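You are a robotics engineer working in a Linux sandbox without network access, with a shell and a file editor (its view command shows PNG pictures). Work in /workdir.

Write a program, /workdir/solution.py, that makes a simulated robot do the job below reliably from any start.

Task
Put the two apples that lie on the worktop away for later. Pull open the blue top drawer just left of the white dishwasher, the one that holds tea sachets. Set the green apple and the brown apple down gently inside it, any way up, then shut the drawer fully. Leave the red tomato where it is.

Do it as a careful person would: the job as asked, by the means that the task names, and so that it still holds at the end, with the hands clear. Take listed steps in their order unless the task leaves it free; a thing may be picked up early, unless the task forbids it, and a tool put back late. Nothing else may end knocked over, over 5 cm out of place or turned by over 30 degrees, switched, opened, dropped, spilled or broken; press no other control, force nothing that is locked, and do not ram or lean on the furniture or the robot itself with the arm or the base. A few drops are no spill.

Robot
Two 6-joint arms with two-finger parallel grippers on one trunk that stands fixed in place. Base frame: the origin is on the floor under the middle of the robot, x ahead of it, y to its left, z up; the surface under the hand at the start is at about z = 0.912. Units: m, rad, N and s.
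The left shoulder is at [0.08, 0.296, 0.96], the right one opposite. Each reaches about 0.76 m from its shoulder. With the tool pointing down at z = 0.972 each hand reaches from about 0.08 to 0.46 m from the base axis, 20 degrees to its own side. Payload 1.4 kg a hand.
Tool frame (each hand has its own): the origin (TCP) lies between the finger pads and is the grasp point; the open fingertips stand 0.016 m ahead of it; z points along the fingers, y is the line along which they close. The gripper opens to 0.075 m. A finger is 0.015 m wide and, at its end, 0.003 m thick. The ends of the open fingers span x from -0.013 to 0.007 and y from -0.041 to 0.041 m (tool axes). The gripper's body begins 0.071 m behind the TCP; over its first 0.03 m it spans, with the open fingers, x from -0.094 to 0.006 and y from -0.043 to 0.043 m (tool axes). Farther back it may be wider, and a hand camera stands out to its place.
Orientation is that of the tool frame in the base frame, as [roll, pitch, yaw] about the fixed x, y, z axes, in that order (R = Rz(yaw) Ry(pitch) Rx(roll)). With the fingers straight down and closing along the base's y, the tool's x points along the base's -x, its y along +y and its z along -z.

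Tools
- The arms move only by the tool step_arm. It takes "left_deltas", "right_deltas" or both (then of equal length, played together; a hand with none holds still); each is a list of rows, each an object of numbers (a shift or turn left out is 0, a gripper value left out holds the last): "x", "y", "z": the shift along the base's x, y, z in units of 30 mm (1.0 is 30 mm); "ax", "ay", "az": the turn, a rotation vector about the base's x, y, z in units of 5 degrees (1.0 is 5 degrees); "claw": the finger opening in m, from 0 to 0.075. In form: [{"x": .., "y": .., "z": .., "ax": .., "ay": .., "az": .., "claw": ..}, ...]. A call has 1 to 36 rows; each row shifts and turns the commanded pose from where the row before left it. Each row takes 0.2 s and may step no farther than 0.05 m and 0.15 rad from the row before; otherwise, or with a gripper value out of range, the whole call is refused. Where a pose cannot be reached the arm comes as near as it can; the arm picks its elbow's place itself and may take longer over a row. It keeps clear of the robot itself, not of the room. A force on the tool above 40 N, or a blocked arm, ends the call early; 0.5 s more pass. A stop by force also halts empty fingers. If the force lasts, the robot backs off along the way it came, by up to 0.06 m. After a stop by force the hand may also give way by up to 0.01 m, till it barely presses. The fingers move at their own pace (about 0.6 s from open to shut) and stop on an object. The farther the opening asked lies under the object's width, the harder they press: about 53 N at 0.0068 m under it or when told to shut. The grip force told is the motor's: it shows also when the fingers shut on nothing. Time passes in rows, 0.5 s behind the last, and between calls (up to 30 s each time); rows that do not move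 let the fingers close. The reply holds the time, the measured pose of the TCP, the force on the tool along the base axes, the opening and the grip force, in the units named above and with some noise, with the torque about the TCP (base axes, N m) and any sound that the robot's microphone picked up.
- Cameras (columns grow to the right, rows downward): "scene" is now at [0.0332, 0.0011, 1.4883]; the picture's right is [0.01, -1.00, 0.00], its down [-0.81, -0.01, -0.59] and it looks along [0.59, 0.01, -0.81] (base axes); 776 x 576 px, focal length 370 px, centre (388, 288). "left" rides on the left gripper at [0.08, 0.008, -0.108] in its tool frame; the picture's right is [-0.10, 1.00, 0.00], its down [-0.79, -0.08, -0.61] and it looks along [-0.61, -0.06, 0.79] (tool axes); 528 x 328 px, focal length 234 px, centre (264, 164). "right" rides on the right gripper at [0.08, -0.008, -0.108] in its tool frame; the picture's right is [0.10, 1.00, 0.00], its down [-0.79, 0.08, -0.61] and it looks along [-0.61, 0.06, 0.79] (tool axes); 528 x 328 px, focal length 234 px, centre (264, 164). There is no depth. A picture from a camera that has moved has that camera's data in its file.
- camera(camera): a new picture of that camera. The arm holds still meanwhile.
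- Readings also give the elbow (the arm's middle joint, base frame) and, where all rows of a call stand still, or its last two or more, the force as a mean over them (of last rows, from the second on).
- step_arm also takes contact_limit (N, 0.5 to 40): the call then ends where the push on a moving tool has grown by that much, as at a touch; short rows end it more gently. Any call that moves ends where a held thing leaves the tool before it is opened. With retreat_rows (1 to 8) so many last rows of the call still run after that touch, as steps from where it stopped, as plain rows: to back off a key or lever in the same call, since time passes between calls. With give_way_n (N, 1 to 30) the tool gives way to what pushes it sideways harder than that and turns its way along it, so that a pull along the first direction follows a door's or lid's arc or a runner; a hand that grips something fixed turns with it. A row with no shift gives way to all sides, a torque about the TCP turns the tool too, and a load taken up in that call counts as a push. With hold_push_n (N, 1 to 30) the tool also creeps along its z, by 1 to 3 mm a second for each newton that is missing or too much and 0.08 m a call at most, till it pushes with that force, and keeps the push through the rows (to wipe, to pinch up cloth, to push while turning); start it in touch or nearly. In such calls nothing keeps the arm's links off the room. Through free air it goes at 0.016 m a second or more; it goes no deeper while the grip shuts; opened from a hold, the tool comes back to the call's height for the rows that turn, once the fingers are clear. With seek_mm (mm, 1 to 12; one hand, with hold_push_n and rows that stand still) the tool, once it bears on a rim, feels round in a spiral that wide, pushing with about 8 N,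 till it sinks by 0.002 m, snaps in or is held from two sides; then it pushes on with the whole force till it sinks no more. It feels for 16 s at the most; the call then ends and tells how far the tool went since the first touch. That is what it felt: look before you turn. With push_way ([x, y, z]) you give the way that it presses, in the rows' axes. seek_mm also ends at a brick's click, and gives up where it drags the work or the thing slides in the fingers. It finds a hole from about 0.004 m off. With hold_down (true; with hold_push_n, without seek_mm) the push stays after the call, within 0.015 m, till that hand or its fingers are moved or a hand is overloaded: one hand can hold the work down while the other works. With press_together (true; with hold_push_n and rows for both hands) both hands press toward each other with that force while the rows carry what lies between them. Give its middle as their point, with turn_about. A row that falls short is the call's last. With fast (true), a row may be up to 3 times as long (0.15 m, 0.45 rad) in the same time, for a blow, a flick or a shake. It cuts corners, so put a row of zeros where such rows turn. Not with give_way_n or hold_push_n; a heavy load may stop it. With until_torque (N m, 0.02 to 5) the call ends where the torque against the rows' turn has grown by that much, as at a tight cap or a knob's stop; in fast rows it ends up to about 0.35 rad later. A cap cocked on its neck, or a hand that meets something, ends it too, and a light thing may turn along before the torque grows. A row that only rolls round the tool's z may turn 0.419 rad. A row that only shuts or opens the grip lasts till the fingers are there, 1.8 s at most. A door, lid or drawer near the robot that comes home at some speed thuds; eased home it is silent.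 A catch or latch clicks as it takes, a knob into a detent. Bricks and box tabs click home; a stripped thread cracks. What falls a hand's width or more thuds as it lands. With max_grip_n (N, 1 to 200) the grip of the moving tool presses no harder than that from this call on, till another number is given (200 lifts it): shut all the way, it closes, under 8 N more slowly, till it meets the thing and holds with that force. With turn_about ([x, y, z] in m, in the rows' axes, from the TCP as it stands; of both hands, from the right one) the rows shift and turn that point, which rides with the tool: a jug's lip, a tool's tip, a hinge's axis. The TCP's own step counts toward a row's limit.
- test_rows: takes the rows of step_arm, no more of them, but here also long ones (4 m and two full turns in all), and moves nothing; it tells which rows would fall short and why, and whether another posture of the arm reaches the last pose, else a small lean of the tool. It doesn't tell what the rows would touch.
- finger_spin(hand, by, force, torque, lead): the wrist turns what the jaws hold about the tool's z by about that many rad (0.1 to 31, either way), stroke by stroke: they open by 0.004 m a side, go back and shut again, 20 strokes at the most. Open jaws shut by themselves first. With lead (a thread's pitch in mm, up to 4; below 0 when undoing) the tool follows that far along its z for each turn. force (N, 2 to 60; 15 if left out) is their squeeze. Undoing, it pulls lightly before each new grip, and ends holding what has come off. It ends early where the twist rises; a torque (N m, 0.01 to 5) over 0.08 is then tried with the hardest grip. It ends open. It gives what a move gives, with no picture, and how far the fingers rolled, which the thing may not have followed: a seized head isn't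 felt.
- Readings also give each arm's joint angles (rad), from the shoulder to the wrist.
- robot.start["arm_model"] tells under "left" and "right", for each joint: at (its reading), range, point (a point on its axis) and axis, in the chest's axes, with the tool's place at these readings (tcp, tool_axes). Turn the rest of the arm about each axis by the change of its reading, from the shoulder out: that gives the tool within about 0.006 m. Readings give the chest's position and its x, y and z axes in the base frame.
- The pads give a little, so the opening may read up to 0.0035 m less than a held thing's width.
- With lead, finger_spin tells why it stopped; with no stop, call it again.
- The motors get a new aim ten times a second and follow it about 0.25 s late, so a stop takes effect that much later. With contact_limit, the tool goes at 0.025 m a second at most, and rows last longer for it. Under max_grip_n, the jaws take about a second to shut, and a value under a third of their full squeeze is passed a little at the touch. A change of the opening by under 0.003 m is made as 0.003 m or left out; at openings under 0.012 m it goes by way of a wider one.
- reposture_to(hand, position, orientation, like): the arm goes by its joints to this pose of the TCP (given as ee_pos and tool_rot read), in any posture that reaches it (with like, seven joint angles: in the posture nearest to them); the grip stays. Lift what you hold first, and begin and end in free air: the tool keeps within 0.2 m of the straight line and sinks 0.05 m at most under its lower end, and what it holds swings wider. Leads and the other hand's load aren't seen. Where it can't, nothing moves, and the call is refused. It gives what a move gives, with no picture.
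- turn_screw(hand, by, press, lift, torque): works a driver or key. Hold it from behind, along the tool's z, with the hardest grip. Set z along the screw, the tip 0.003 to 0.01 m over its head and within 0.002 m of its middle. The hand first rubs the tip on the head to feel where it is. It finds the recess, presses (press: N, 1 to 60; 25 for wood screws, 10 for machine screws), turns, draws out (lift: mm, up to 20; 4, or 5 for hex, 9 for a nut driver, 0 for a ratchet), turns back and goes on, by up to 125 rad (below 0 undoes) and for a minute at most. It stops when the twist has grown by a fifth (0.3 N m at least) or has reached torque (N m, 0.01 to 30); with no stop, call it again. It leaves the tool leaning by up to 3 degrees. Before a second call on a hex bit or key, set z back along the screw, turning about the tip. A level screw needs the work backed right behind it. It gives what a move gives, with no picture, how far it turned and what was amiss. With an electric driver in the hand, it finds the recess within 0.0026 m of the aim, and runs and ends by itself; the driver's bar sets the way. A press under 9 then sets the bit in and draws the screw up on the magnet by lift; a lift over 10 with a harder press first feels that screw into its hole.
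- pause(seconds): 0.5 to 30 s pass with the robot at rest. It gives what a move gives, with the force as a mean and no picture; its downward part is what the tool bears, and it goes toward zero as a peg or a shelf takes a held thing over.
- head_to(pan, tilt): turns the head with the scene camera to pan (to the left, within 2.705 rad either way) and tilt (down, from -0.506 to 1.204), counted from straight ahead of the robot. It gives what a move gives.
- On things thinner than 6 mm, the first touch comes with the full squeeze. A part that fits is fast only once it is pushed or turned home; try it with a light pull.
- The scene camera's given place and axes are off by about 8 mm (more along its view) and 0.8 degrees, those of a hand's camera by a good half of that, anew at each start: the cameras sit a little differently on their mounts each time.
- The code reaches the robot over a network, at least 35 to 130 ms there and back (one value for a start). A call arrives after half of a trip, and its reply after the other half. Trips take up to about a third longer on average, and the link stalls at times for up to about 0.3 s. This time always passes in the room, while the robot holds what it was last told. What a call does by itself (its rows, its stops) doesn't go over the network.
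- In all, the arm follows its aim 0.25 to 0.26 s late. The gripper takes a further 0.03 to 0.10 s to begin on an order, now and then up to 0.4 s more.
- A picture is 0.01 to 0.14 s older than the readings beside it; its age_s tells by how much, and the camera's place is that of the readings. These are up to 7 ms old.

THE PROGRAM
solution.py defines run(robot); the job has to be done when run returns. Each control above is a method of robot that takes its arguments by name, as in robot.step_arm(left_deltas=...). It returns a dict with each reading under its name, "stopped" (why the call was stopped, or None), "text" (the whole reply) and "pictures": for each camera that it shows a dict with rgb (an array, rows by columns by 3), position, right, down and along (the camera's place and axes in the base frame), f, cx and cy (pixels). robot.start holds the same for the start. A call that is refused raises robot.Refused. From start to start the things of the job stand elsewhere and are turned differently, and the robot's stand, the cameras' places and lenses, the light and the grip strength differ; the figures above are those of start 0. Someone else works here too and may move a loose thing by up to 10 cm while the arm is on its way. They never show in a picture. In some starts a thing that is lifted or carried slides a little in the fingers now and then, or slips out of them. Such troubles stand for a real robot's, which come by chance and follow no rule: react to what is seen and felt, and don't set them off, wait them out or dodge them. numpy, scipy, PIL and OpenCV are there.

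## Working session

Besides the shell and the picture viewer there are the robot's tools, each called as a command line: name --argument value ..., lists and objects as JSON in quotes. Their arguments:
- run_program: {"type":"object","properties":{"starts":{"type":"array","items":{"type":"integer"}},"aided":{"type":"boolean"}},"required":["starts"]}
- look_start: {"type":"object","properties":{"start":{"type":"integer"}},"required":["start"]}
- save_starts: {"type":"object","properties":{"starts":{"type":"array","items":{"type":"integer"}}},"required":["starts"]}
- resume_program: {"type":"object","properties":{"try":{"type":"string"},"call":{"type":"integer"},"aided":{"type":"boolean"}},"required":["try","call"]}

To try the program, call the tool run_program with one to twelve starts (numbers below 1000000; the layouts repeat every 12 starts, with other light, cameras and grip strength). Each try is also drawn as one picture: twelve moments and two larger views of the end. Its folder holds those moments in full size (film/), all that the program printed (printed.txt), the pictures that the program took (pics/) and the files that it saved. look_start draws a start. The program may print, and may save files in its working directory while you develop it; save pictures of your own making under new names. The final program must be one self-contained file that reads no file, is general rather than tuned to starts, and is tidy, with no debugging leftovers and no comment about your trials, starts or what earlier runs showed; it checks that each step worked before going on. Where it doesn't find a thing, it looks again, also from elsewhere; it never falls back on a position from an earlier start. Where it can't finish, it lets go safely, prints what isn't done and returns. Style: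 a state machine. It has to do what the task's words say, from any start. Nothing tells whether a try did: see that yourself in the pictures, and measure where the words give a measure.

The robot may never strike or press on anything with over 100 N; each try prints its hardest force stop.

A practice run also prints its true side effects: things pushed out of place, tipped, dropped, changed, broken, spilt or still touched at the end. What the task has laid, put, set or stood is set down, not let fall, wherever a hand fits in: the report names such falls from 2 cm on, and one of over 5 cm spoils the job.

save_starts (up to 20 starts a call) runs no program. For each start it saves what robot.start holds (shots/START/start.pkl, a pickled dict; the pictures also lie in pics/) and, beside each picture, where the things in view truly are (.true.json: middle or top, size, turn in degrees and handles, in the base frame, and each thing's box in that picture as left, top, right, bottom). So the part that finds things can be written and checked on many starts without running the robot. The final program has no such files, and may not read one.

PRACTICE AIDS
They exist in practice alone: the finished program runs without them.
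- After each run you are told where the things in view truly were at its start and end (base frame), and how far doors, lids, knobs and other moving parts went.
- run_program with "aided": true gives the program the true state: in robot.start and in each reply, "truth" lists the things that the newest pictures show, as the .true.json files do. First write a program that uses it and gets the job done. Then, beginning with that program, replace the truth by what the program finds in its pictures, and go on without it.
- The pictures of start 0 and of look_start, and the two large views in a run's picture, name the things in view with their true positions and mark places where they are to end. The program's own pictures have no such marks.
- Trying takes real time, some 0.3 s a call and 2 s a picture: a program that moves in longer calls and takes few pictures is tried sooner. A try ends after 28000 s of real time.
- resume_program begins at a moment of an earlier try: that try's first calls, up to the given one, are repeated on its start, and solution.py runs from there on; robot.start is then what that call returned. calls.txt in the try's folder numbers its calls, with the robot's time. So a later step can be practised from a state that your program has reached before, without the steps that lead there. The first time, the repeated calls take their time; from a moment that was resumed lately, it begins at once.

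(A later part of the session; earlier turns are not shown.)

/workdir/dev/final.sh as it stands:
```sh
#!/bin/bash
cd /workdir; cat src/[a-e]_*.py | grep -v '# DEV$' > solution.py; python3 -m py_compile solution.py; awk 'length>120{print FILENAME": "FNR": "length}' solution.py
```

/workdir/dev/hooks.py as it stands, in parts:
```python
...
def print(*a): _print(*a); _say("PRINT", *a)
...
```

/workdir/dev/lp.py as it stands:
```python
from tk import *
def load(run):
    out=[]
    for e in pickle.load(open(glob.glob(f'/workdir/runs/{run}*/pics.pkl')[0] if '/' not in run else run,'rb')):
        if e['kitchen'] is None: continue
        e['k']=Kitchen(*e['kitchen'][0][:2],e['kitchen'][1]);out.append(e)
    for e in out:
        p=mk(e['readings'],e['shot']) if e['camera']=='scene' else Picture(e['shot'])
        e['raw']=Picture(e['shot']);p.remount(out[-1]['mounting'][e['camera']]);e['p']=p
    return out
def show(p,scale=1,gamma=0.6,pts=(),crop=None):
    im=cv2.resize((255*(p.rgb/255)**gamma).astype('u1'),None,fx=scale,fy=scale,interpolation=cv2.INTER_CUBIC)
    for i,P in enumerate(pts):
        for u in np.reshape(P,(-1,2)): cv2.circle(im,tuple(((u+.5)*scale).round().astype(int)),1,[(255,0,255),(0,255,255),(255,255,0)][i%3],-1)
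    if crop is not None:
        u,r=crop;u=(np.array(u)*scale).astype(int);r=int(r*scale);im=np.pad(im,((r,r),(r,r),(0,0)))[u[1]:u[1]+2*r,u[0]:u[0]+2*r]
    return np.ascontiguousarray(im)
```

```bash
cd /workdir && dev/final.sh; cmp solution.py dev/final_v32.py && echo restored; grep -E "apple_near|calibrate|PRINT|fruit_on|hand_mount|_spot|sight_apple" runs/033_start168002/log.txt | cut -c1-175 | head -60
```

```text
restored
    hand_mounting (([ 3.2626, -0.559 ,  0.7353]), (0.9333333333333333)) 0.3s
    hand_mounting (([-0.2757,  0.4951,  2.2711]), (0.95)) 0.3s
    fruit_on_worktop {'green apple': ([ 0.0757, -0.2332,  0.944 ]), 'brown apple': ([ 0.1438, -0.3688,  0.9439]), 'tomato': ([ 0.302, -0.386,  0.933])} 0.4s
    hand_mounting (([ 3.6878, -0.402 ,  5.8817]), (0.9333333333333333)) 0.3s
    calibrate left [12.  1. -3.] -> [3. 1. 0.] [-0.   1.3 -0.  -0.7  0.9 -3.3] [-2.  1. -2.] 0.005
    hand_mounting (([ 3.6502, -1.608 ,  3.2902]), (0.8666666666666667)) 0.4s
    calibrate left [-2. -0.  7.] -> [-1. -0.  3.] [-0.1  1.4  0.  -0.2  1.4 -2.8] [-2.  1. -2.] 0.005
    fruit_on_worktop {'green apple': ([ 0.0755, -0.2331,  0.944 ]), 'brown apple': ([ 0.1436, -0.3688,  0.9439]), 'tomato': ([ 0.302, -0.386,  0.933])} 0.5s
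    drawer_spot ('left', ([-0.091,  0.06 ,  0.783]), (0.011)) 1.2s
    drawer_spot ('right', ([-0.071, -0.04 ,  0.783]), (-0.001)) 0.8s
    fruit_on_worktop {'green apple': ([ 0.0744, -0.2333,  0.944 ]), 'brown apple': ([ 0.1439, -0.3687,  0.9439]), 'tomato': ([ 0.302, -0.386,  0.933])} 0.4s
48 sight_apple<pick camera left [('toaste', [-0.065, 0.0, 0.771]), ('greeni', [0.076, -0.231, 0.94]), ('russet', [0.141, -0.366, 0.94])]
    hand_mounting (([ 2.787 , -1.1841,  1.0362]), (0.7833333333333333)) 0.3s
    apple_near (([ 0.0886, -0.2304,  0.9455]), ([0.0054, 0.0005, 0.097 ]), ([0.75, 0.74, 0.97, 0.83, 0.23, 0.69])) 0.2s
    calibrate left [14.  3.  2.] -> [12.  2.  1.] [-0.2  1.3  0.1  0.   0.9 -2.8] [-3.  2. -2.] [0.004, 0.004, 0.0025]
PRINT pick: there is no longer room for that grip on the green apple
    fruit_on_worktop {'green apple': ([ 0.0755, -0.2331,  0.944 ]), 'brown apple': ([ 0.1437, -0.3687,  0.9439]), 'tomato': ([ 0.302, -0.386,  0.933])} 0.3s
    drawer_spot ('left', ([-0.091,  0.06 ,  0.783]), (0.012)) 0.9s
    drawer_spot ('right', ([-0.071, -0.04 ,  0.783]), (-0.001)) 0.4s
    fruit_on_worktop {'green apple': ([ 0.0745, -0.2332,  0.9439]), 'brown apple': ([ 0.1438, -0.3687,  0.9439]), 'tomato': ([ 0.302, -0.386,  0.933])} 0.4s
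57 sight_apple<pick camera left [('toaste', [-0.065, 0.0, 0.771]), ('greeni', [0.076, -0.231, 0.94]), ('russet', [0.141, -0.366, 0.94])]
    hand_mounting (([ 3.2615, -0.6442, -1.2509]), (0.7333333333333333)) 0.3s
    apple_near (([ 0.0884, -0.232 ,  0.9451]), ([-0.003 , -0.0014,  0.0988]), ([0.75, 0.71, 0.97, 0.77, 0.22, 0.67])) 0.2s
    calibrate left [14.  1.  1.] -> [11.  0.  1.] [-0.3  1.2  0.1  0.1  0.3 -2.7] [-3.  4. -2.] [0.004, 0.004, 0.0025]
PRINT pick: there is no longer room for that grip on the green apple
    fruit_on_worktop {'green apple': ([ 0.0756, -0.2334,  0.944 ]), 'brown apple': ([ 0.1439, -0.3687,  0.9439]), 'tomato': ([ 0.308, -0.386,  0.933])} 0.5s
    drawer_spot ('left', ([-0.111,  0.06 ,  0.783]), (0.012)) 1.2s
    drawer_spot ('right', ([-0.071, -0.04 ,  0.783]), (-0.001)) 0.5s
    relay_spot ('right', ([ 0.06 , -0.3  ,  0.944]), (0.023)) 2.9s
    fruit_on_worktop {'green apple': ([ 0.0745, -0.2329,  0.944 ]), 'brown apple': ([ 0.1438, -0.3686,  0.9439]), 'tomato': ([ 0.302, -0.386,  0.933])} 0.4s
66 sight_apple<pick camera left [('toaste', [-0.065, 0.0, 0.771]), ('greeni', [0.076, -0.231, 0.94]), ('russet', [0.141, -0.366, 0.94])]
    hand_mounting (([ 3.0235, -1.316 ,  0.5961]), (0.75)) 0.3s
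    apple_near (([ 0.0842, -0.2326,  0.9444]), ([0.0073, 0.0001, 0.0943]), ([0.77, 0.76, 0.96, 0.85, 0.2 , 0.7 ])) 0.3s
    calibrate left [10.  0.  0.] -> [ 8. -0.  0.] [-0.4  1.1  0.1  0.3 -0.  -2.6] [-4.  5. -2.] [0.004, 0.004, 0.0025]
PRINT pick: there is no longer room for that grip on the green apple
    fruit_on_worktop {'green apple': ([ 0.0754, -0.2334,  0.944 ]), 'brown apple': ([ 0.1439, -0.3688,  0.9439]), 'tomato': ([ 0.302, -0.386,  0.933])} 0.4s
    drawer_spot ('left', ([-0.111,  0.06 ,  0.783]), (0.011)) 1.0s
    drawer_spot ('right', ([-0.071, -0.04 ,  0.783]), (-0.001)) 0.4s
    relay_spot ('right', ([ 0.06 , -0.3  ,  0.944]), (0.021)) 3.0s
    fruit_on_worktop {'green apple': ([ 0.0748, -0.2328,  0.944 ]), 'brown apple': ([ 0.1437, -0.3686,  0.9439]), 'tomato': ([ 0.302, -0.386,  0.933])} 0.4s
75 sight_apple<pick camera left [('toaste', [-0.065, 0.0, 0.771]), ('greeni', [0.076, -0.231, 0.94]), ('russet', [0.141, -0.366, 0.94])]
    hand_mounting (([ 3.1512, -0.9013, -0.597 ]), (0.75)) 0.2s
    apple_near (([ 0.0822, -0.2331,  0.9441]), ([ 0.0119, -0.0013,  0.0919]), ([0.78, 0.71, 0.97, 0.88, 0.2 , 0.74])) 0.2s
    calibrate left [ 7. -0.  0.] -> [ 6. -0.  0.] [-0.4  1.1  0.1  0.3 -0.3 -2.6] [-4.  6. -2.] [0.004, 0.004, 0.0025]
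78 sight_apple<pick camera left [('toaste', [-0.065, 0.0, 0.771]), ('greeni', [0.076, -0.231, 0.94]), ('russet', [0.141, -0.366, 0.94])]
    hand_mounting (([ 2.8597, -1.1969, -0.2791]), (0.8)) 0.3s
    apple_near (([ 0.0846, -0.2308,  0.9494]), ([-0.0098,  0.0032,  0.0458]), ([0.64, 0.89, 0.72, 0.64, 0.32, 0.46])) 0.2s
    calibrate left [10.  2.  5.] -> [10.  2.  5.] [-0.5  1.1  0.   0.3 -0.3 -2.6] [-4.  7. -2.] [0.004, 0.004, 0.0025]
80 sight_apple<pick camera left [('toaste', [-0.065, 0.0, 0.771]), ('greeni', [0.076, -0.231, 0.94]), ('russet', [0.141, -0.366, 0.94])]
    hand_mounting (([ 3.0028, -1.6657,  0.0766]), (0.8333333333333334)) 0.3s
    apple_near (None, None, ([0.55, 0.75, 0.59, 0.58, 0.36, 0.34])) 0.2s
PRINT pick: the green apple is not where it was
    fruit_on_worktop {'green apple': ([ 0.0757, -0.2332,  0.9439]), 'brown apple': ([ 0.1438, -0.3688,  0.9439]), 'tomato': ([ 0.302, -0.386,  0.933])} 0.5s
    drawer_spot ('left', ([-0.091,  0.06 ,  0.783]), (0.01)) 1.3s
    drawer_spot ('right', ([-0.071, -0.04 ,  0.783]), (-0.001)) 0.5s
    relay_spot ('right', ([ 0.06 , -0.27 ,  0.944]), (0.019)) 3.0s
    fruit_on_worktop {'green apple': ([ 0.0752, -0.2329,  0.944 ]), 'brown apple': ([ 0.1444, -0.3685,  0.944 ])} 0.4s
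89 sight_apple<pick camera right [('toaste', [-0.065, 0.0, 0.771]), ('greeni', [0.076, -0.231, 0.94]), ('russet', [0.141, -0.366, 0.94])]
    hand_mounting (([-0.3217,  1.0004,  1.5136]), (0.9333333333333333)) 0.2s
    apple_near (([ 0.0774, -0.2316,  0.9395]), ([ 0.0101, -0.0045,  0.0981]), ([0.91, 0.84, 1.  , 0.99, 0.  , 0.89])) 0.2s
```

```bash
cd /workdir/dev && python3 - <<'EOF'
from lp import *
E=[e for e in load('033_start168002') if e['n'] in (48,75,78,80)]
ims=[show(e['raw'],1,0.7) for e in E]
cv2.imwrite('m1.png',np.vstack([np.hstack(ims[:2]),np.hstack(ims[2:])])[...,::-1])
EOF
grep -h "apple_near" ../runs/0{24,25,26,28,31,33}_*/log.txt | python3 -c "
import sys,re
ok=[];no=[]
for L in sys.stdin:
    v=[float(x) for x in re.findall(r'\(\[([^\]]*)\]\)\) \d',L)[-1].split(',')]
    (no if 'None' in L else ok).append(tuple(v[:2]))
print(len(ok),'lowest accepted',sorted(ok)[:14]);print('rejected',no)"
```

```text
280 lowest accepted [(0.62, 0.75), (0.63, 0.81), (0.64, 0.8), (0.64, 0.8), (0.64, 0.89), (0.65, 0.86), (0.65, 0.88), (0.66, 0.7), (0.66, 0.71), (0.66, 0.82), (0.66, 0.86), (0.67, 0.75), (0.67, 0.79), (0.67, 0.82)]
rejected [(0.34, 0.14), (0.87, 0.8), (0.47, 0.25), (0.55, 0.75)]
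```

View /workdir/dev/m1.png

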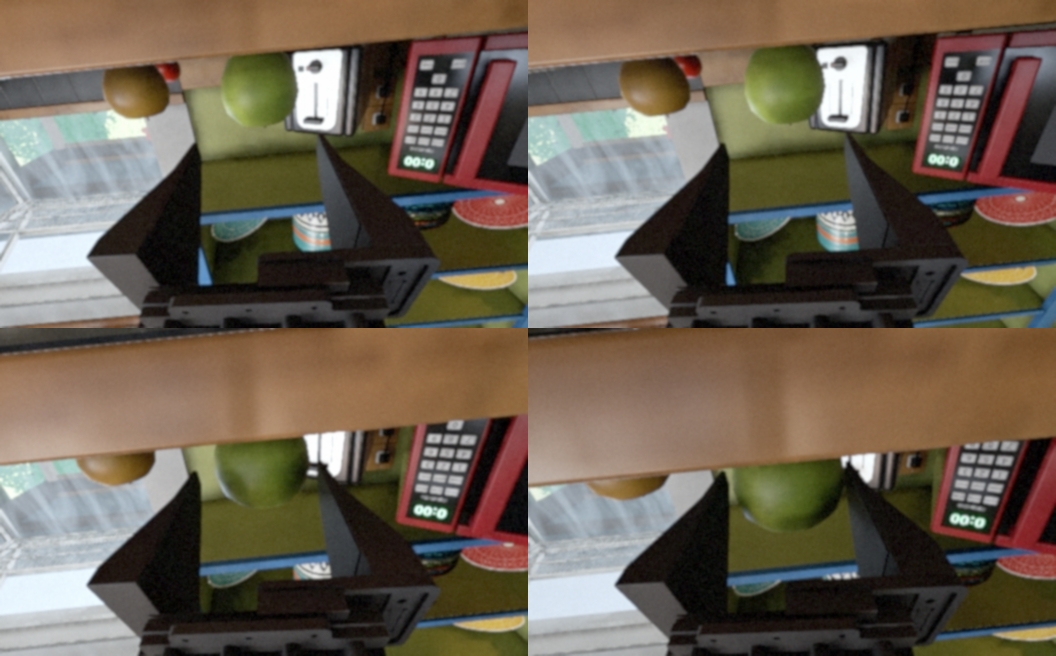

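```bash
cd /workdir && cmp solution.py dev/final_v32.py && echo same && wc -l solution.py && python3 -c "import ast;ast.parse(open('solution.py').read());print('parses')" && grep -nE "open\(|pickle|truth|imwrite|\.save\(|np\.load|json|start [0-9]|trial|debug|TODO" solution.py; ls
```

```text
same
1657 solution.py
parses
__pycache__
dev
pics
runs
shots
solution.py
src
src_v17
src_v25
src_v27
src_v32
start0
```

```bash
cd /workdir && cat src/e_job.py | head -420
```

```text
# -------------------------------------------------------------------------------------------- moving

class Trouble(Exception):
    """A step did not work."""


class Rig:
    """The robot's arms and cameras. Moves start from the measured pose, so the joints' sag is carried along.

    Poses are corrected for the arms' errors, as far as the hand cameras have shown them."""

    def __init__(self, robot):
        self.robot, self.readings = robot, robot.start
        self.arms = {hand: Arm(hand, USUAL_ERRORS) for hand in HANDS}
        self.sightings = {hand: {} for hand in HANDS}
        self.mounting = {camera: np.zeros(6) for camera in HANDS + ("scene",)}
        self.mounting_fit = dict.fromkeys(HANDS, 0.0)
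        for hand in HANDS:
            self.hand_picture(hand, robot.start)

    def read_pose(self, hand):
        return (np.array(self.readings[hand + "_ee_pos"]),
                Rotation.from_euler("xyz", self.readings[hand + "_tool_rot"]).as_matrix())

    def joints(self, hand):
        return Arm(hand).joints_for(*self.read_pose(hand))[0]

    def pose(self, hand):
        return self.arms[hand].pose(self.joints(hand))

    def calibrate(self, hand, landmark, seen, known, spread):
        """Refits an arm's errors to the latest sighting of each landmark: points `seen` that are `known` within
        `spread`. Gives where these points then seem to be."""
        tcp, axes = self.pose(hand)
        sighting = self.joints(hand), (seen - tcp) @ axes
        self.sightings[hand][landmark] = sighting, known, spread

        def place(errors, joints, points):
            origin, frame = Arm(hand, errors).pose(joints)
            return origin + points @ frame.T

        def misfit(errors):
            off = [((place(errors, *each) - truly) / leeway).ravel()
                   for each, truly, leeway in self.sightings[hand].values()]
            return np.concatenate([(errors - USUAL_ERRORS) / ERROR_SPREAD] + off)

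        errors = least_squares(misfit, self.arms[hand].errors, x_scale=ERROR_SPREAD, loss="soft_l1", f_scale=2).x
        self.arms[hand] = Arm(hand, errors)
        return place(errors, *sighting)

    def width(self, hand):
        return self.readings[hand + "_width"]

    def force(self, hand):
        return np.array(self.readings[hand + "_contact_force"])

    def spheres(self, hand):
        return self.arms[hand].body(self.joints(hand), self.width(hand))

    def step(self, hand, tcps, axes, **options):
        """Plays the steps between these poses as rows. Returns why the arm stopped early, or None."""
        tcps, axes = Arm(hand).pose(self.arms[hand].joints_for(tcps, axes)[0])
        rows = []
        for k in range(len(tcps) - 1):
            values = np.concatenate([(tcps[k + 1] - tcps[k]) / 0.03, np.degrees(turn_between(*axes[k:k + 2])) / 5])
            rows.append(dict(zip(("x", "y", "z", "ax", "ay", "az"), values.tolist())))
        for k in range(0, len(rows), 36):
            self.readings = self.robot.step_arm(**{hand + "_deltas": rows[k:k + 36]}, **options)
            if self.readings["stopped"]:
                return self.readings["stopped"]
        return None

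    def straight(self, hand, tcp, axes=None, pace=0.015, **options):
        """Moves in a straight line, `pace` a row."""
        start, start_axes = self.pose(hand)
        twist = np.zeros(3) if axes is None else turn_between(start_axes, axes)
        count = int(max(norm(tcp - start) / pace, norm(twist) / 0.08)) + 1
        parts = np.linspace(0, 1, count + 1)[:, None]
        return self.step(hand, start + parts * (tcp - start), turn(parts * twist) @ start_axes, **options)

    def shift(self, hand, by, **options):
        return self.straight(hand, self.pose(hand)[0] + by, **options)

    def reach(self, hand, tcp, axes, within=0.004, **options):
        """Moves in a straight line through free air, and then makes up for the joints' friction."""
        for _ in range(4):
            stopped = self.straight(hand, tcp, axes, **options)
            if stopped:
                raise Trouble(f"the {hand} arm was stopped: {stopped}")
            off = norm(self.pose(hand)[0] - tcp)
            if off < within:
                break
            if off > 0.045:
                raise Trouble(f"the {hand} arm fell short")

    def follow(self, hand, path, pace):
        """Follows a path in the joints, `pace` a row."""
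        tcps, axes = self.arms[hand].pose(path)
        turns = Rotation.from_matrix(axes[1:] @ np.swapaxes(axes[:-1], 1, 2)).magnitude()
        rows = np.maximum(norm(np.diff(tcps, axis=0), axis=-1) / pace, turns / 0.11)
        clock = np.concatenate([[0], np.cumsum(rows + 1e-6)])
        ticks = np.linspace(0, clock[-1], int(clock[-1]) + 2)
        tcps, axes = self.arms[hand].pose(np.stack([np.interp(ticks, clock, joint) for joint in path.T], -1))
        stopped = self.step(hand, tcps, axes)
        if stopped:
            raise Trouble(f"the {hand} arm was stopped: {stopped}")

    def claw(self, hand, width, **options):
        for _ in range(3):
            self.readings = self.robot.step_arm(**{hand + "_deltas": [{"claw": width}]}, **options)
            if not self.readings["stopped"]:
                return
        raise Trouble(f"the {hand} fingers were stopped: {self.readings['stopped']}")

    def head_to(self, pan, tilt):
        self.readings = self.robot.head_to(pan=float(pan), tilt=float(tilt))

    def head_picture(self):
        """A new picture of the head camera that knows what the arms hide."""
        picture = Picture(self.robot.camera(camera="scene")["pictures"]["scene"])
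        picture.screen = tuple(np.concatenate(part) for part in zip(*map(self.spheres, HANDS)))
        picture.remount(self.mounting["scene"])
        return picture

    def hand_picture(self, hand, reply=None):
        """A picture of a hand's camera. Its mounting is first tried on the fingers, which tell most when wide open."""
        picture = Picture((reply or self.robot.camera(camera=hand))["pictures"][hand])
        (read_tcp, read_axes), (tcp, axes) = self.read_pose(hand), self.pose(hand)
        twist = axes @ read_axes.T
        picture.position, picture.axes = tcp + twist @ (picture.position - read_tcp), twist @ picture.axes
        error, share = hand_mounting(picture, tcp, axes, self.width(hand))
        fit = share - 0.25 * (self.width(hand) < OPEN - 0.005)
        if share > 0.6 and fit > self.mounting_fit[hand]:
            self.mounting[hand], self.mounting_fit[hand] = error, fit
        picture.remount(self.mounting[hand])
        return picture


# ------------------------------------------------------------------------------------------- the job

HEAD = np.array([0.03, 0.0, 1.49])
SURVEY_VIEWS = (((0.6, 1.05), (0.0, 0.7), (-0.6, 1.05)), ((-0.3, 0.85), (0.3, 0.85), (0.0, 1.15)))
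FRUIT_ZONE = (WORKTOP_EDGE, 0.6, -0.8, 0.0, 0.9, WORKTOP + 0.07)  # kept out of where the fruit may not all be known
APPLE_GRIP, HANDLE_GRIP = 30, 200  # N; the second is as hard as the fingers can
LEAST_APPLE_WIDTH, LEAST_BAR_WIDTH, MOST_BAR_WIDTH = 0.045, 0.003, 0.02
ROOMY, TIGHT = 0.007, -0.004  # merits: good enough, and the least that is tried
SHUT = 0.002
TRIES = {"open": 5, "green apple": 9, "brown apple": 9, "search": 3, "shut": 5}
MOST_SETBACKS = 30


class Job:
    """The state machine: each state is a method that takes one step and returns the next state.

    survey -> look -> decide, and from there one of
        find_handle -> take_handle -> pull_drawer -> look
        choose_hand -> pick -> carry -> set_down -> look
        search -> decide
        find_handle -> take_handle -> push_drawer -> look
        clear_away -> report
    A step that does not work leads to recover, and from there back to look or carry."""

    def __init__(self, robot):
        self.rig = Rig(robot)
        self.kitchen = self.pull = self.gaze = None
        self.tries = dict.fromkeys(TRIES, 0)
        self.task = None
        # The drawer: how far it is open, where the hand on its handle aims, and how far off that hand reads.
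        self.opening, self.aim, self.handle_offset = 0.0, 0.0, np.zeros(3)
        self.on_handle, self.last_hold = False, None
        self.shut_view = self.open_view = None
        # The fruit: middles on the worktop, and those in the drawer as they lie with it shut.
        self.fruit, self.stowed = {}, {}
        # The hand at work, and what it does with an apple.
        self.hand = self.source = self.goal = self.pick_axes = self.put_axes = self.held = None
        self.holding = self.into_drawer = False
        self.carry_setbacks = 0

    def run(self):
        state, setbacks = self.survey, 0
        while state is not None:
            try:
                state = state()
            except (Trouble, self.rig.robot.Refused, ValueError, cv2.error) as trouble:
                print(f"{state.__name__}: {trouble}")
                setbacks += 1
                if state in (self.survey, self.clear_away):
                    state = self.report
                else:
                    state = self.recover if setbacks < MOST_SETBACKS else self.clear_away

    # ---- what the states share

    def space(self, hand, without=None, other_arm=True):
        middles = {**self.fruit, **{name: middle - self.opening * self.kitchen.inward
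                                    for name, middle in self.stowed.items()}}
        balls = [np.append(middle, APPLE_RADIUS) for name, middle in middles.items() if name != without]
        if other_arm:
            spheres = np.column_stack(self.rig.spheres(other(hand)))
            balls += [*spheres[:len(ARM_RADII)], *(spheres[len(ARM_RADII)::2] + [0, 0, 0, 0.015])]
        return Space(self.rig.arms[hand], self.kitchen, self.opening, balls)

    def travel(self, space, goal):
        hand = space.arm.hand
        path = route(space, self.rig.joints(hand), goal, self.rig.width(hand))
        if path is None:
            raise Trouble(f"there is no clear way for the {hand} arm")
        self.rig.follow(hand, path, 0.035)

    def park(self, hand):
        """Takes an arm out of the head camera's view of the worktop and the drawer."""
        if self.on_handle and hand == self.pull.hand:
            return
        space = self.space(hand)
        space.boxes["fruit"] = FRUIT_ZONE
        worktop = grid(np.arange(0.05, 0.4, 0.08), np.arange(-0.75, -0.1, 0.08), [WORKTOP])
        drawer = grid(np.linspace(-self.opening, FRONT, 5), np.linspace(-FRONT_HALF, FRONT_HALF, 9), [HANDLE[2]])
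        joints = self.rig.joints(hand)
        goal = rest_joints(space, joints, HEAD, self.kitchen.to_base(np.hstack([worktop, drawer]).T))
        if norm(goal - joints) > 0.1:
            self.travel(space, goal)

    def note_opening(self, picture):
        gap = drawer_gap(picture, self.shut_view, self.kitchen)
        opening = drawer_opening(picture, self.kitchen) if gap is None else gap
        if opening is not None:
            if self.on_handle:
                self.handle_offset = self.handle_offset + (opening - self.opening) * self.kitchen.inward
                self.aim += opening - self.opening
            self.opening = opening

    def take_in(self, picture):
        """Notes where the head camera sees the drawer and the fruit."""
        self.note_opening(picture)
        self.fruit.update(fruit_on_worktop(picture, self.kitchen))
        if self.open_view is not None:
            for name, middle in apples_in_drawer(picture, self.opening, *self.open_view, self.kitchen).items():
                self.stowed[name] = middle + self.opening * self.kitchen.inward
        elif self.opening > self.pull.length - 0.03:
            self.open_view = picture, self.opening
        self.stowed = {name: middle for name, middle in self.stowed.items() if name not in self.fruit}

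    def unseen(self):
        return [name for name in APPLES if name not in self.fruit and name not in self.stowed]

    def last_apple(self):
        return not any(name in self.fruit for name in APPLES if name != self.task)

    def slide(self, aim, pace):
        """Moves the aim of the hand on the handle along the runners. Returns how far the drawer went."""
        hand, before = self.pull.hand, self.opening
        aims = np.linspace(self.aim, aim, int(abs(aim - self.aim) / pace - 1e-6) + 2)
        stopped = self.rig.step(hand, *map(np.array, zip(*map(self.pull.pose, aims))))
        self.aim = aim
        self.opening += (self.pull.pose(before)[0] + self.handle_offset - self.rig.pose(hand)[0]) @ self.kitchen.inward
        if stopped or self.rig.width(hand) < LEAST_BAR_WIDTH:
            raise Trouble(stopped or "the handle slipped from the fingers")
        return abs(self.opening - before)

    def face_handle(self, back):
        """Brings the hand before the handle, so far back along the fingers."""
        hand = self.pull.hand
        tcp, axes = self.pull.pose(self.opening)
        tcp = tcp + self.handle_offset - back * axes[:, 2]
        self.travel(self.space(hand), self.rig.arms[hand].joints_for(tcp, axes)[0])
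        self.rig.reach(hand, tcp, axes)

    def sight_handle(self, landmark):
        """Corrects the arm by where its camera sees the drawer's front. An arm not yet corrected has to see it."""
        hand, handle = self.pull.hand, self.kitchen.to_base(HANDLE - [self.opening, 0, 0])
        corrected = bool(self.rig.sightings[hand])
        for aside in (0.015, -0.03, 0.015):
            tcp, axes = self.rig.pose(hand)
            seen = front_seen(self.rig.hand_picture(hand), self.kitchen, (tcp, axes, self.rig.width(hand)), handle,
                              0.5 if corrected else 1.0)
            if seen is not None:
                cross = 0.12 * np.array([UP, -UP, self.kitchen.leftward, -self.kitchen.leftward])
                points = handle + seen[0] + cross @ turn(seen[1]).T
                self.handle_offset = self.rig.calibrate(hand, landmark, points, handle + cross, 0.005).mean(0) - handle
            if seen is not None or corrected:
                return
            self.rig.shift(hand, aside * axes[:, 1])
        raise Trouble("the handle is not seen")

    def let_go_of_handle(self):
        hand = self.pull.hand
        tcp, axes = self.rig.pose(hand)
        if self.rig.width(hand) > LEAST_BAR_WIDTH:
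            self.last_hold = self.rig.joints(hand), self.opening
        self.on_handle = False
        self.rig.claw(hand, BAR_OPEN)
        unhooking = 0.15 * self.pull.side * axes[:, 1]
        self.rig.reach(hand, tcp + HANDLE_BACK_OFF * (unhooking - axes[:, 2]), axes, within=0.008, pace=0.008)

    def sight_apple(self, expected, leeway):
        seen = apple_near(self.rig.hand_picture(self.hand), self.kitchen, self.task, expected, leeway)
        if seen is None:
            raise Trouble(f"the {self.task} is not where it was")
        return seen

    def sight_held_apple(self):
        """Checks the grip, and notes where the apple sits between the fingers."""
        self.check_grip()
        tcp, axes = self.rig.pose(self.hand)
        seen = apple_near(self.rig.hand_picture(self.hand), self.kitchen, self.task, tcp + axes @ self.held, 0.025)
        if seen is not None:
            slid = (seen - tcp) @ axes * [1, 0, 1] - self.held
            self.held = self.held + slid * max(0.5, 1 - 0.003 / norm(slid))

    def check_grip(self):
        if self.rig.width(self.hand) < LEAST_APPLE_WIDTH:
            raise Trouble(f"the {self.task} is not in the fingers")

    def lower(self, most):
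        """Lowers the held apple in short steps till the hand sinks no more. Gives the height of its middle."""
        hand = self.hand
        heights, forces = [self.rig.pose(hand)[0][2]], [self.rig.force(hand)[2]]
        while heights[0] - heights[-1] < most:
            stopped = self.rig.shift(hand, -0.005 * UP)
            self.check_grip()
            tcp, axes = self.rig.pose(hand)
            heights.append(tcp[2])
            forces.append(self.rig.force(hand)[2])
            stalled = len(heights) > 3 and heights[-4] - heights[-1] < 0.004
            borne = len(heights) > 2 and heights[-3] - heights[-1] < 0.004 and forces[-1] - min(forces) > 12
            if stopped or stalled or borne:
                return tcp[2] + axes[2] @ self.held
        raise Trouble(f"nothing bears the {self.task}")

    def release(self):
        self.rig.shift(self.hand, 0.008 * UP)
        self.rig.claw(self.hand, OPEN)
        self.holding = False

    # ---- the states

    def survey(self):
        """Finds the kitchen, and plans the pull."""
        pictures = []
        for views in SURVEY_VIEWS:
            for view in views:
                self.rig.head_to(*view)
                pictures.append(self.rig.head_picture())
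            kitchen, error, share = find_kitchen(pictures)
            if share > 0.6:
                break
        else:
            raise Trouble("the kitchen was not recognised")
        pulls = [Pull(Space(arm, kitchen, None, [])) for arm in self.rig.arms.values()]
        self.pull = max(pulls, key=lambda pull: pull.length)
        if self.pull.length <= LEAST_PULL:
            raise Trouble("neither arm can pull the drawer far enough")
        self.kitchen, self.rig.mounting["scene"] = kitchen, error
        way = kitchen.to_base([0.05, -0.3, WORKTOP]) - HEAD
        self.gaze = np.array([np.arctan2(way[1], way[0]), np.arctan2(-way[2], np.hypot(*way[:2]))])
        self.rig.head_to(*self.gaze)
        return self.look

    def look(self):
        """Clears the view and looks; for an apple that does not show, again with the head turned."""
        for hand in HANDS:
            self.park(hand)
        picture = self.rig.head_picture()
        self.shut_view = self.shut_view or picture
        self.fruit = {}
        self.take_in(picture)
        if self.unseen():
            for aside in ((-0.45, 0.1), (0.45, 0.1), (0.0, -0.2)):
                if self.unseen():
                    self.rig.head_to(*(self.gaze + aside))
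                    self.take_in(self.rig.head_picture())
            self.rig.head_to(*self.gaze)
        return self.decide

    def decide(self):
        """Takes up the first step of the job that is not done and has tries left."""
        waiting = [name for name in APPLES if name in self.fruit and self.tries[name] < TRIES[name]]
        may_pull = self.tries["open"] < TRIES["open"]
        if waiting and self.opening < self.pull.length - 0.03 and may_pull:
            self.task, state = "open", self.pull_drawer if self.on_handle else self.find_handle
        elif waiting and self.opening > LEAST_PULL:
            self.task, state = waiting[0], self.choose_hand
        elif self.unseen() and self.tries["search"] < TRIES["search"] and not self.tries["shut"]:
            self.task, state = "search", self.search
        elif self.opening > SHUT and self.tries["shut"] < TRIES["shut"]:
            self.task, state = "shut", self.push_drawer if self.on_handle else self.find_handle
        else:
            return self.clear_away
        self.tries[self.task] += 1
        return state

    def search(self):
        """Looks for a missing apple from elsewhere: with a hand's camera, and with the head past the moved arm."""
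        hand = self.hand = HANDS[self.tries["search"] % 2]
        if self.on_handle and hand == self.pull.hand:
            self.let_go_of_handle()
        space = self.space(hand)
        space.boxes["fruit"] = FRUIT_ZONE
        self.travel(space, vantage_joints(space, self.kitchen.to_base([0.2, -0.4, WORKTOP])))
        self.take_in(self.rig.head_picture())
        seen = fruit_on_worktop(self.rig.hand_picture(hand), self.kitchen)
        self.fruit.update({name: seen[name] for name in self.unseen() if name in seen})
        self.park(hand)
        return self.decide

    def find_handle(self):
        """Brings the hand before the handle: back to where it last held it, or else guided by its camera.

        Once the camera has shown the arm's errors, the pull is planned anew."""
        hand = self.hand = self.pull.hand
        self.rig.claw(hand, BAR_OPEN)
        hold, self.last_hold = self.last_hold, None
        if hold is not None and abs(hold[1] - self.opening) < 0.03:
            self.handle_offset = self.rig.arms[hand].pose(hold[0])[0] - self.pull.pose(hold[1])[0]
            self.face_handle(HANDLE_BACK_OFF)
            return self.take_handle
        if self.opening < 0.01:
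            self.face_handle(HANDLE_STAND_OFF)
```

```bash
cd /workdir && sed -n 420,700p src/e_job.py; grep -n "def apple_near" -A60 src/c_things.py
```

```text
            self.face_handle(HANDLE_STAND_OFF)
            self.sight_handle("handle from afar")
            pull = Pull(Space(self.rig.arms[hand], self.kitchen, None, []))
            if pull.length > LEAST_PULL:
                self.pull = pull
                self.face_handle(HANDLE_STAND_OFF)
        self.face_handle(HANDLE_BACK_OFF)
        self.sight_handle("handle")
        return self.take_handle

    def take_handle(self):
        """Feels forward till the fingers are round the bar or touch the drawer's front, and grips."""
        hand = self.pull.hand
        tcp, axes = self.pull.pose(self.opening)
        ahead = axes[:, 2]
        self.rig.reach(hand, tcp + self.handle_offset - 0.03 * ahead, axes, within=0.002)
        pushes = []
        for step in (0.018, 0.003, 0.003, 0.003, 0.003):
            stopped = self.rig.shift(hand, step * ahead, pace=0.005)
            if stopped:
                raise Trouble(f"the fingers did not get round the handle: {stopped}")
            pushes.append(-self.rig.force(hand) @ ahead)
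            if pushes[-1] > max(pushes[0] + 6, 12):
                break
        self.rig.claw(hand, 0.0, max_grip_n=HANDLE_GRIP)
        if not LEAST_BAR_WIDTH < self.rig.width(hand) < MOST_BAR_WIDTH:
            raise Trouble("the fingers missed the handle")
        self.on_handle, self.aim = True, self.opening
        self.handle_offset = self.rig.pose(hand)[0] - tcp
        return self.pull_drawer if self.task == "open" else self.push_drawer

    def pull_drawer(self):
        """Pulls the drawer out. The last part goes in short steps, after a look, and ends at any resistance."""
        self.hand = self.pull.hand
        while self.opening < self.pull.length - 0.056:
            if self.aim > self.opening + 0.06:
                raise Trouble("the drawer does not come")
            self.slide(self.aim + min(0.05, self.pull.length - 0.05 - self.opening), 0.01)
        self.note_opening(self.rig.head_picture())
        lag = self.aim - self.opening
        while self.opening < self.pull.length - 0.005:
            self.slide(self.aim + 0.01, 0.01)
            if self.aim - self.opening > lag + 0.009:
                self.pull.length = self.opening
        self.slide((self.aim + self.opening) / 2, 0.01)
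        return self.look

    def choose_hand(self):
        """Chooses the hand for the apple. Where no hand serves both ends, one sets it down within the other's reach."""
        busy = self.pull.hand if self.on_handle else None
        spaces = {hand: self.space(hand, self.task, other_arm=other(hand) == busy) for hand in HANDS}
        picks = {hand: pick_merits(spaces[hand], self.fruit[self.task])[1].max() for hand in HANDS}
        spots = {hand: drawer_spot(spaces[hand], self.opening, self.last_apple()) for hand in HANDS}
        options = [(min(picks[hand], spots[hand][1], 0.015) - 0.004 * (hand == busy), hand, spots[hand][0], True)
                   for hand in HANDS]
        if max(option[0] for option in options) < ROOMY:
            for giver, taker in (HANDS, HANDS[::-1]):
                if picks[taker] < ROOMY and min(picks[giver], spots[taker][1]) > TIGHT:
                    spot, merit = relay_spot(spaces[giver], spaces[taker])
                    options.append((min(merit, spots[taker][1], 0.015) - 0.008, giver, spot, False))
        merit, self.hand, self.goal, self.into_drawer = max(options, key=lambda option: option[0])
        if merit < TIGHT:
            raise Trouble(f"no hand has room to take the {self.task} to the drawer")
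        if self.hand == busy:
            self.let_go_of_handle()
            self.park(self.hand)
        return self.pick

    def pick(self):
        """Closes in on the apple in stages, with a look by the hand's camera at each, and lifts it."""
        hand, middle = self.hand, self.fruit[self.task]
        space = self.space(hand, self.task)
        grips, merits = pick_merits(space, middle)
        puts, later = put_merits(space, self.goal)
        later = (np.minimum(later, 0.025) - (0.015 if self.into_drawer else 0.3) * tilt_between(grips, puts)).max(1)
        best = (np.minimum(merits, 0.03) + later - 0.01 * grips[:, 2, 2]).argmax()
        axes = grips[best]
        offset, (far, *nearer) = axes @ HELD, stand_offs(axes)
        self.rig.claw(hand, OPEN)
        self.travel(self.space(hand), space.arm.joints_for(middle - offset + far, axes)[0])
        self.rig.reach(hand, middle - offset + far, axes, within=0.008)
        fruit = fruit_on_worktop(self.rig.head_picture(), self.kitchen)
        self.fruit.update(fruit)
        known = self.fruit[self.task]
        if norm(known - middle) > 0.02:
            raise Trouble(f"the {self.task} has been moved")
        # With the head's view blocked, only the apple's height is known well enough to correct the arm by.
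        landmark, spread = (self.task, self.tries[self.task]), [0.004 if self.task in fruit else 0.03] * 2 + [0.0025]
        seen = self.sight_apple(known, 0.03 if self.rig.sightings[hand] else 0.045)
        middle = self.rig.calibrate(hand, landmark, seen, known, spread)
        self.source = np.append(middle[:2], WORKTOP + APPLE_MIDDLE)
        if pick_merits(self.space(hand, self.task), self.source, axes[None])[1][0] < min(merits[best] - 0.008, ROOMY):
            raise Trouble(f"there is no longer room for that grip on the {self.task}")
        for back in nearer:
            self.rig.reach(hand, middle - offset + back, axes, within=0.001 + 0.05 * norm(back))
            middle = self.rig.calibrate(hand, landmark, self.sight_apple(middle, 0.02), known, spread)
        self.rig.reach(hand, middle - offset, axes, pace=0.008)
        self.rig.claw(hand, 0.0, max_grip_n=APPLE_GRIP)
        self.check_grip()
        del self.fruit[self.task]
        self.holding, self.held, self.carry_setbacks = True, HELD, 0
        tcp, self.pick_axes = self.rig.pose(hand)
        self.rig.reach(hand, tcp + 0.035 * lifting_way(axes), axes, within=0.008, pace=0.01)
        return self.carry

    def carry(self):
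        """Carries the apple low over the worktop, and leaves that only beside the drawer."""
        self.sight_held_apple()
        seen = fruit_on_worktop(self.rig.head_picture(), self.kitchen)
        self.fruit.update({name: middle for name, middle in seen.items() if name != self.task})
        hand, held, space = self.hand, self.held, self.space(self.hand)
        if self.into_drawer and put_merits(space, self.goal, held)[1].max() < ROOMY:
            spot, merit = drawer_spot(space, self.opening, self.last_apple(), held)
            self.goal, self.into_drawer = (spot, True) if merit > TIGHT else (self.source, False)
        puts, merits = put_merits(space, self.goal, held)
        merits -= (0.008 if self.into_drawer else 0.3) * tilt_between(self.pick_axes[None], puts)[0]
        if not np.isfinite(merits.max()):
            raise Trouble("the place is out of reach")
        axes = self.put_axes = puts[merits.argmax()]
        hover = self.goal - axes @ held + hover_length(self.goal) * lifting_way(axes)
        stops = [self.rig.joints(hand), space.arm.joints_for(hover, axes)[0]]
        if self.into_drawer and self.kitchen.from_base(self.rig.pose(hand)[0])[1] < -INSIDE_HALF:
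            corner = corner_joints(space, *stops, held)
            if corner is not None:
                stops.insert(1, corner)
        legs = [route(space, first, second, OPEN, held) for first, second in zip(stops, stops[1:])]
        if any(leg is None for leg in legs):
            raise Trouble(f"there is no clear way for the {self.task}")
        self.rig.follow(hand, np.vstack(legs), 0.02)
        self.rig.reach(hand, hover, axes, within=0.008)
        return self.set_down

    def set_down(self):
        """Lowers the apple till it rests, and lets go if that is at the height of its place."""
        self.sight_held_apple()
        hand, axes = self.hand, self.put_axes
        tcp, way = self.goal - axes @ self.held, lifting_way(axes)
        self.rig.reach(hand, tcp + 0.025 * way, axes, within=0.006, pace=0.012)
        self.rig.shift(hand, -0.012 * way, pace=0.006)
        if self.lower(0.05) > self.goal[2] + 0.015 + 0.008 * self.carry_setbacks:
            raise Trouble(f"something holds the {self.task} up above its place")
        self.release()
        left_at = self.rig.pose(hand)[0]
        if self.into_drawer:
            self.stowed[self.task] = self.goal + self.opening * self.kitchen.inward
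        else:
            self.fruit[self.task] = self.goal
        self.rig.shift(hand, 0.015 * UP, pace=0.008)
        self.rig.reach(hand, left_at + 0.06 * way, axes, within=0.01, pace=0.01)
        self.rig.reach(hand, tcp + max(hover_length(self.goal), 0.07) * way, axes, within=0.02)
        return self.look

    def push_drawer(self):
        """Eases the drawer home, presses it there, and lets go."""
        self.hand = self.pull.hand

        def push():
            return -self.rig.force(self.hand) @ self.kitchen.inward

        while self.opening > 0.03:
            if self.aim < self.opening - 0.06:
                raise Trouble("the drawer does not go in")
            self.slide(self.aim - min(0.06, self.opening - 0.025), 0.012)
        press = min(max(push() + 8, 12 + 8 * self.tries["shut"]), 33)
        while self.aim > -0.07:
            went = self.slide(self.aim - max(0.004, min(self.opening - 0.008, 0.012)), 0.004)
            if went < 0.0015 and push() > press:
                break
        while push() > 8 and self.aim < self.opening + 0.01:
            self.slide(self.aim + 0.005, 0.005)
        self.let_go_of_handle()
        return self.look

    def recover(self):
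        """Brings the hand at work back into the clear. An apple that it cannot deliver goes back to where it was."""
        hand = self.hand
        if hand is None:
            return self.look
        tcp, axes = self.rig.pose(hand)
        self.holding = self.holding and self.rig.width(hand) > LEAST_APPLE_WIDTH
        if self.holding:
            self.carry_setbacks += 1
            if self.carry_setbacks > 5:
                return self.clear_away
            if self.carry_setbacks > 2:
                self.goal, self.into_drawer = self.source, False
            self.rig.straight(hand, tcp + hover_length(tcp) * lifting_way(axes))
            return self.carry
        if self.on_handle and hand == self.pull.hand:
            self.let_go_of_handle()
            return self.look
        by_handle = hand == self.pull.hand and norm(tcp - self.pull.pose(self.opening)[0]) < 0.06
        self.rig.claw(hand, BAR_OPEN if by_handle and self.rig.width(hand) < LEAST_APPLE_WIDTH else OPEN)
        ways = np.array([-axes[:, 2], lifting_way(axes), unit(UP - axes[:, 2]), 0 * UP])
        merits = self.space(hand).merit(tcp + 0.05 * ways, np.array([axes] * len(ways)), [0], self.rig.width(hand))
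        self.rig.straight(hand, tcp + 0.05 * ways[merits.argmax()], pace=0.01)
        return self.look

    def clear_away(self):
        """Lets go of whatever is still held, an apple only where the worktop or the drawer is under it."""
        if self.holding:
            d, l, _ = self.kitchen.from_base(self.rig.pose(self.hand)[0])
            in_drawer = INSIDE_FRONT - self.opening + 0.03 < d < -0.02 and abs(l) < INSIDE_HALF - 0.03
            if not (in_drawer or d > WORKTOP_EDGE + 0.03):
                raise Trouble(f"the {self.task} is kept in the hand, as it would fall from here")
            self.lower(0.25)
            self.release()
            self.rig.shift(self.hand, 0.07 * UP)
        if self.on_handle:
            self.let_go_of_handle()
        for hand in HANDS:
            self.park(hand)
        return self.report

    def report(self):
        undone = [f"the {name} is not in the drawer" for name in APPLES if name not in self.stowed]
        undone += ["the drawer is not shut"] * bool(self.opening > SHUT)
        print("not done: " + "; ".join(undone) if undone else "done: both apples are in the shut drawer")


def run(robot):
    Job(robot).run()
190:def apple_near(picture, kitchen, name, expected, reach):
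191-    """The middle of the apple that a hand's camera sees within `reach` of where it is expected, or None."""
192-    colours = balanced(picture, kitchen)
193-    likeness, contrasts = fruit_likeness(colours, name), colour_contrasts(colours)
194-    sight = unit(expected - picture.position)
195-    spread = reach / 3 * (np.eye(3) - 0.6 * np.outer(sight, sight))
196-
197-    def fit(tries, blur):
198-        middles, image = expected + tries @ spread, blur * cv2.GaussianBlur(contrasts, (0, 0), blur)
199-        rim = rim_points(picture, middles, APPLE_RADIUS, 24)
200-        shown, pixels = in_view(picture, kitchen, rim), picture.project(rim)
201-        outward = pixels - pixels.mean(-2, keepdims=True)
202-        deep, within, beyond = (sample(likeness, pixels + part * outward) for part in (-0.4, -0.12, 0.1))
203-        outline = np.tanh(rise_across(image, pixels, unit(outward)) / 0.3)
204-        apple_near.parts = np.stack([deep, within, beyond, outline], -1).mean(1)  # DEV
205-        score = 0.2 * deep + 0.25 * within - 0.3 * beyond + 0.55 * outline
206-        return ((score * shown).sum(-1) + 1) / (shown.sum(-1) + 2)
207-
208-    best, score = evolve(fit, 3, np.geomspace(4, 1.3, 7), 250)
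209-    middle, share = fit_outline(picture, kitchen, contrasts, expected + best @ spread, 0.002)
210-    apple_near.score = np.round([score, share, *apple_near.parts.mean(0)], 2)  # DEV
211-    return middle if score > 0.6 and share > 0.4 and norm(middle - expected) < reach else None
212-
213-
214-# -------------------------------------------------------------------------------- finding the drawer
215-
216-def bar_points(l):
217-    """Points on the middle line of the handle's wavy bar, from the handle's middle, in the kitchen's axes."""
218-    part = np.asarray(l) / BAR_HALF
219-    return np.stack([0.0044 * part ** 2, l, 0.0153 * part - 0.0167 * part ** 3], -1)
220-
221-
222-def front_marks(across):
223-    """Pairs of points astride the outlines of the handle and the drawer's front, counted from the handle's middle.
224-
225-    Also gives which pairs belong to the bar, to the front's top and to its other edges, as weights."""
226-    bar, ends = bar_points(np.linspace(-0.048, 0.048, 11)), np.repeat([-1, 1], 2)
227-    pairs = [(bar, bar + side * 0.008 * across) for side in (-1, 1)]
228-    pairs.append([bar_points(ends * (BAR_HALF + beyond)) for beyond in (-0.004, 0.004)])
229-    top, side = FRONT_TOP - 0.0035, FRONT_HALF - 0.001
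230-    for first, last, count, way in (((FRONT + 0.01, -0.1, top), (FRONT + 0.01, 0.1, top), 12, across),
231-                                    ((FRONT, -side, FRONT_BOTTOM), (FRONT, side, FRONT_BOTTOM), 8, -across),
232-                                    ((FRONT, -side, 0.74), (FRONT, -side, 0.82), 4, np.array([0, -1, 0]))):
233-        edge = line(first, last, count) - HANDLE
234-        pairs.append((edge + 0.003 * way, edge - 0.003 * way))
235-    parts = np.eye(3)[np.repeat([0, 0, 0, 1, 2, 2], [len(pair[0]) for pair in pairs])]
236-    return np.concatenate(pairs, 1), parts / parts.sum(0)
237-
238-
239-def finger_mask(picture, tcp, axes, width):
240-    """1 where the hand's own fingers are in its camera's picture."""
241-    mask = np.zeros(picture.rgb.shape[:2], np.uint8)
242-    spheres = hand_spheres(width)
243-    for side in (-1, 1):
244-        outer = spheres[(side * spheres[:, 1] > 0) & (spheres[:, 2] > -0.07), :3]
245-        corners = np.vstack([outer + [0, side * 0.003, 0.002], outer * [1, 0, 1] + [0, side * (width / 2 - 0.001), 0]])
246-        cv2.fillConvexPoly(mask, cv2.convexHull(np.int32(picture.project(tcp + corners @ axes.T))), 1)
247-    return mask
248-
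249-
250-def front_seen(picture, kitchen, hand, handle, doubt):
```

```bash
cd /workdir && ls runs | tail -8; ls runs/032* | head -30; cat dev/final.sh; cat dev/chk.py
```

```text
032_start168002
032_start180003
032_start50004
032_start61205
032_start72006
032_start84007
032_start96008
033_start168002
runs/032_start108009:
calls.txt
film
film.png
pics
printed.txt
solution.py

runs/032_start120010:
calls.txt
film
film.png
pics
printed.txt
solution.py

runs/032_start132011:
calls.txt
film
film.png
pics
printed.txt
solution.py

runs/032_start144000:
calls.txt
film
film.png
pics
printed.txt
#!/bin/bash
cd /workdir; cat src/[a-e]_*.py | grep -v '# DEV$' > solution.py; python3 -m py_compile solution.py; awk 'length>120{print FILENAME": "FNR": "length}' solution.py
import sys,glob,cv2,numpy as np
runs=sorted(glob.glob(f'/workdir/runs/{sys.argv[1]}_*'));tiles=[]
for r in runs:
    p=sorted(glob.glob(r+'/pics/*_scene.png'))
    row=[]
    for f in p[-2:]:
        im=cv2.imread(f);im=(255*(im/255.)**0.75).astype('u1');im=cv2.resize(im[110:500,20:640],(400,252),interpolation=cv2.INTER_AREA)
        cv2.putText(im,r.split('start')[1]+' '+f.split('/')[-1][:3],(4,16),0,0.55,(0,255,255),2);row.append(im)
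    tiles.append(np.hstack(row))
while len(tiles)%2: tiles.append(0*tiles[0])
cv2.imwrite('/workdir/dev/chk.png',np.vstack([np.hstack(tiles[i:i+2]) for i in range(0,len(tiles),2)]))
```

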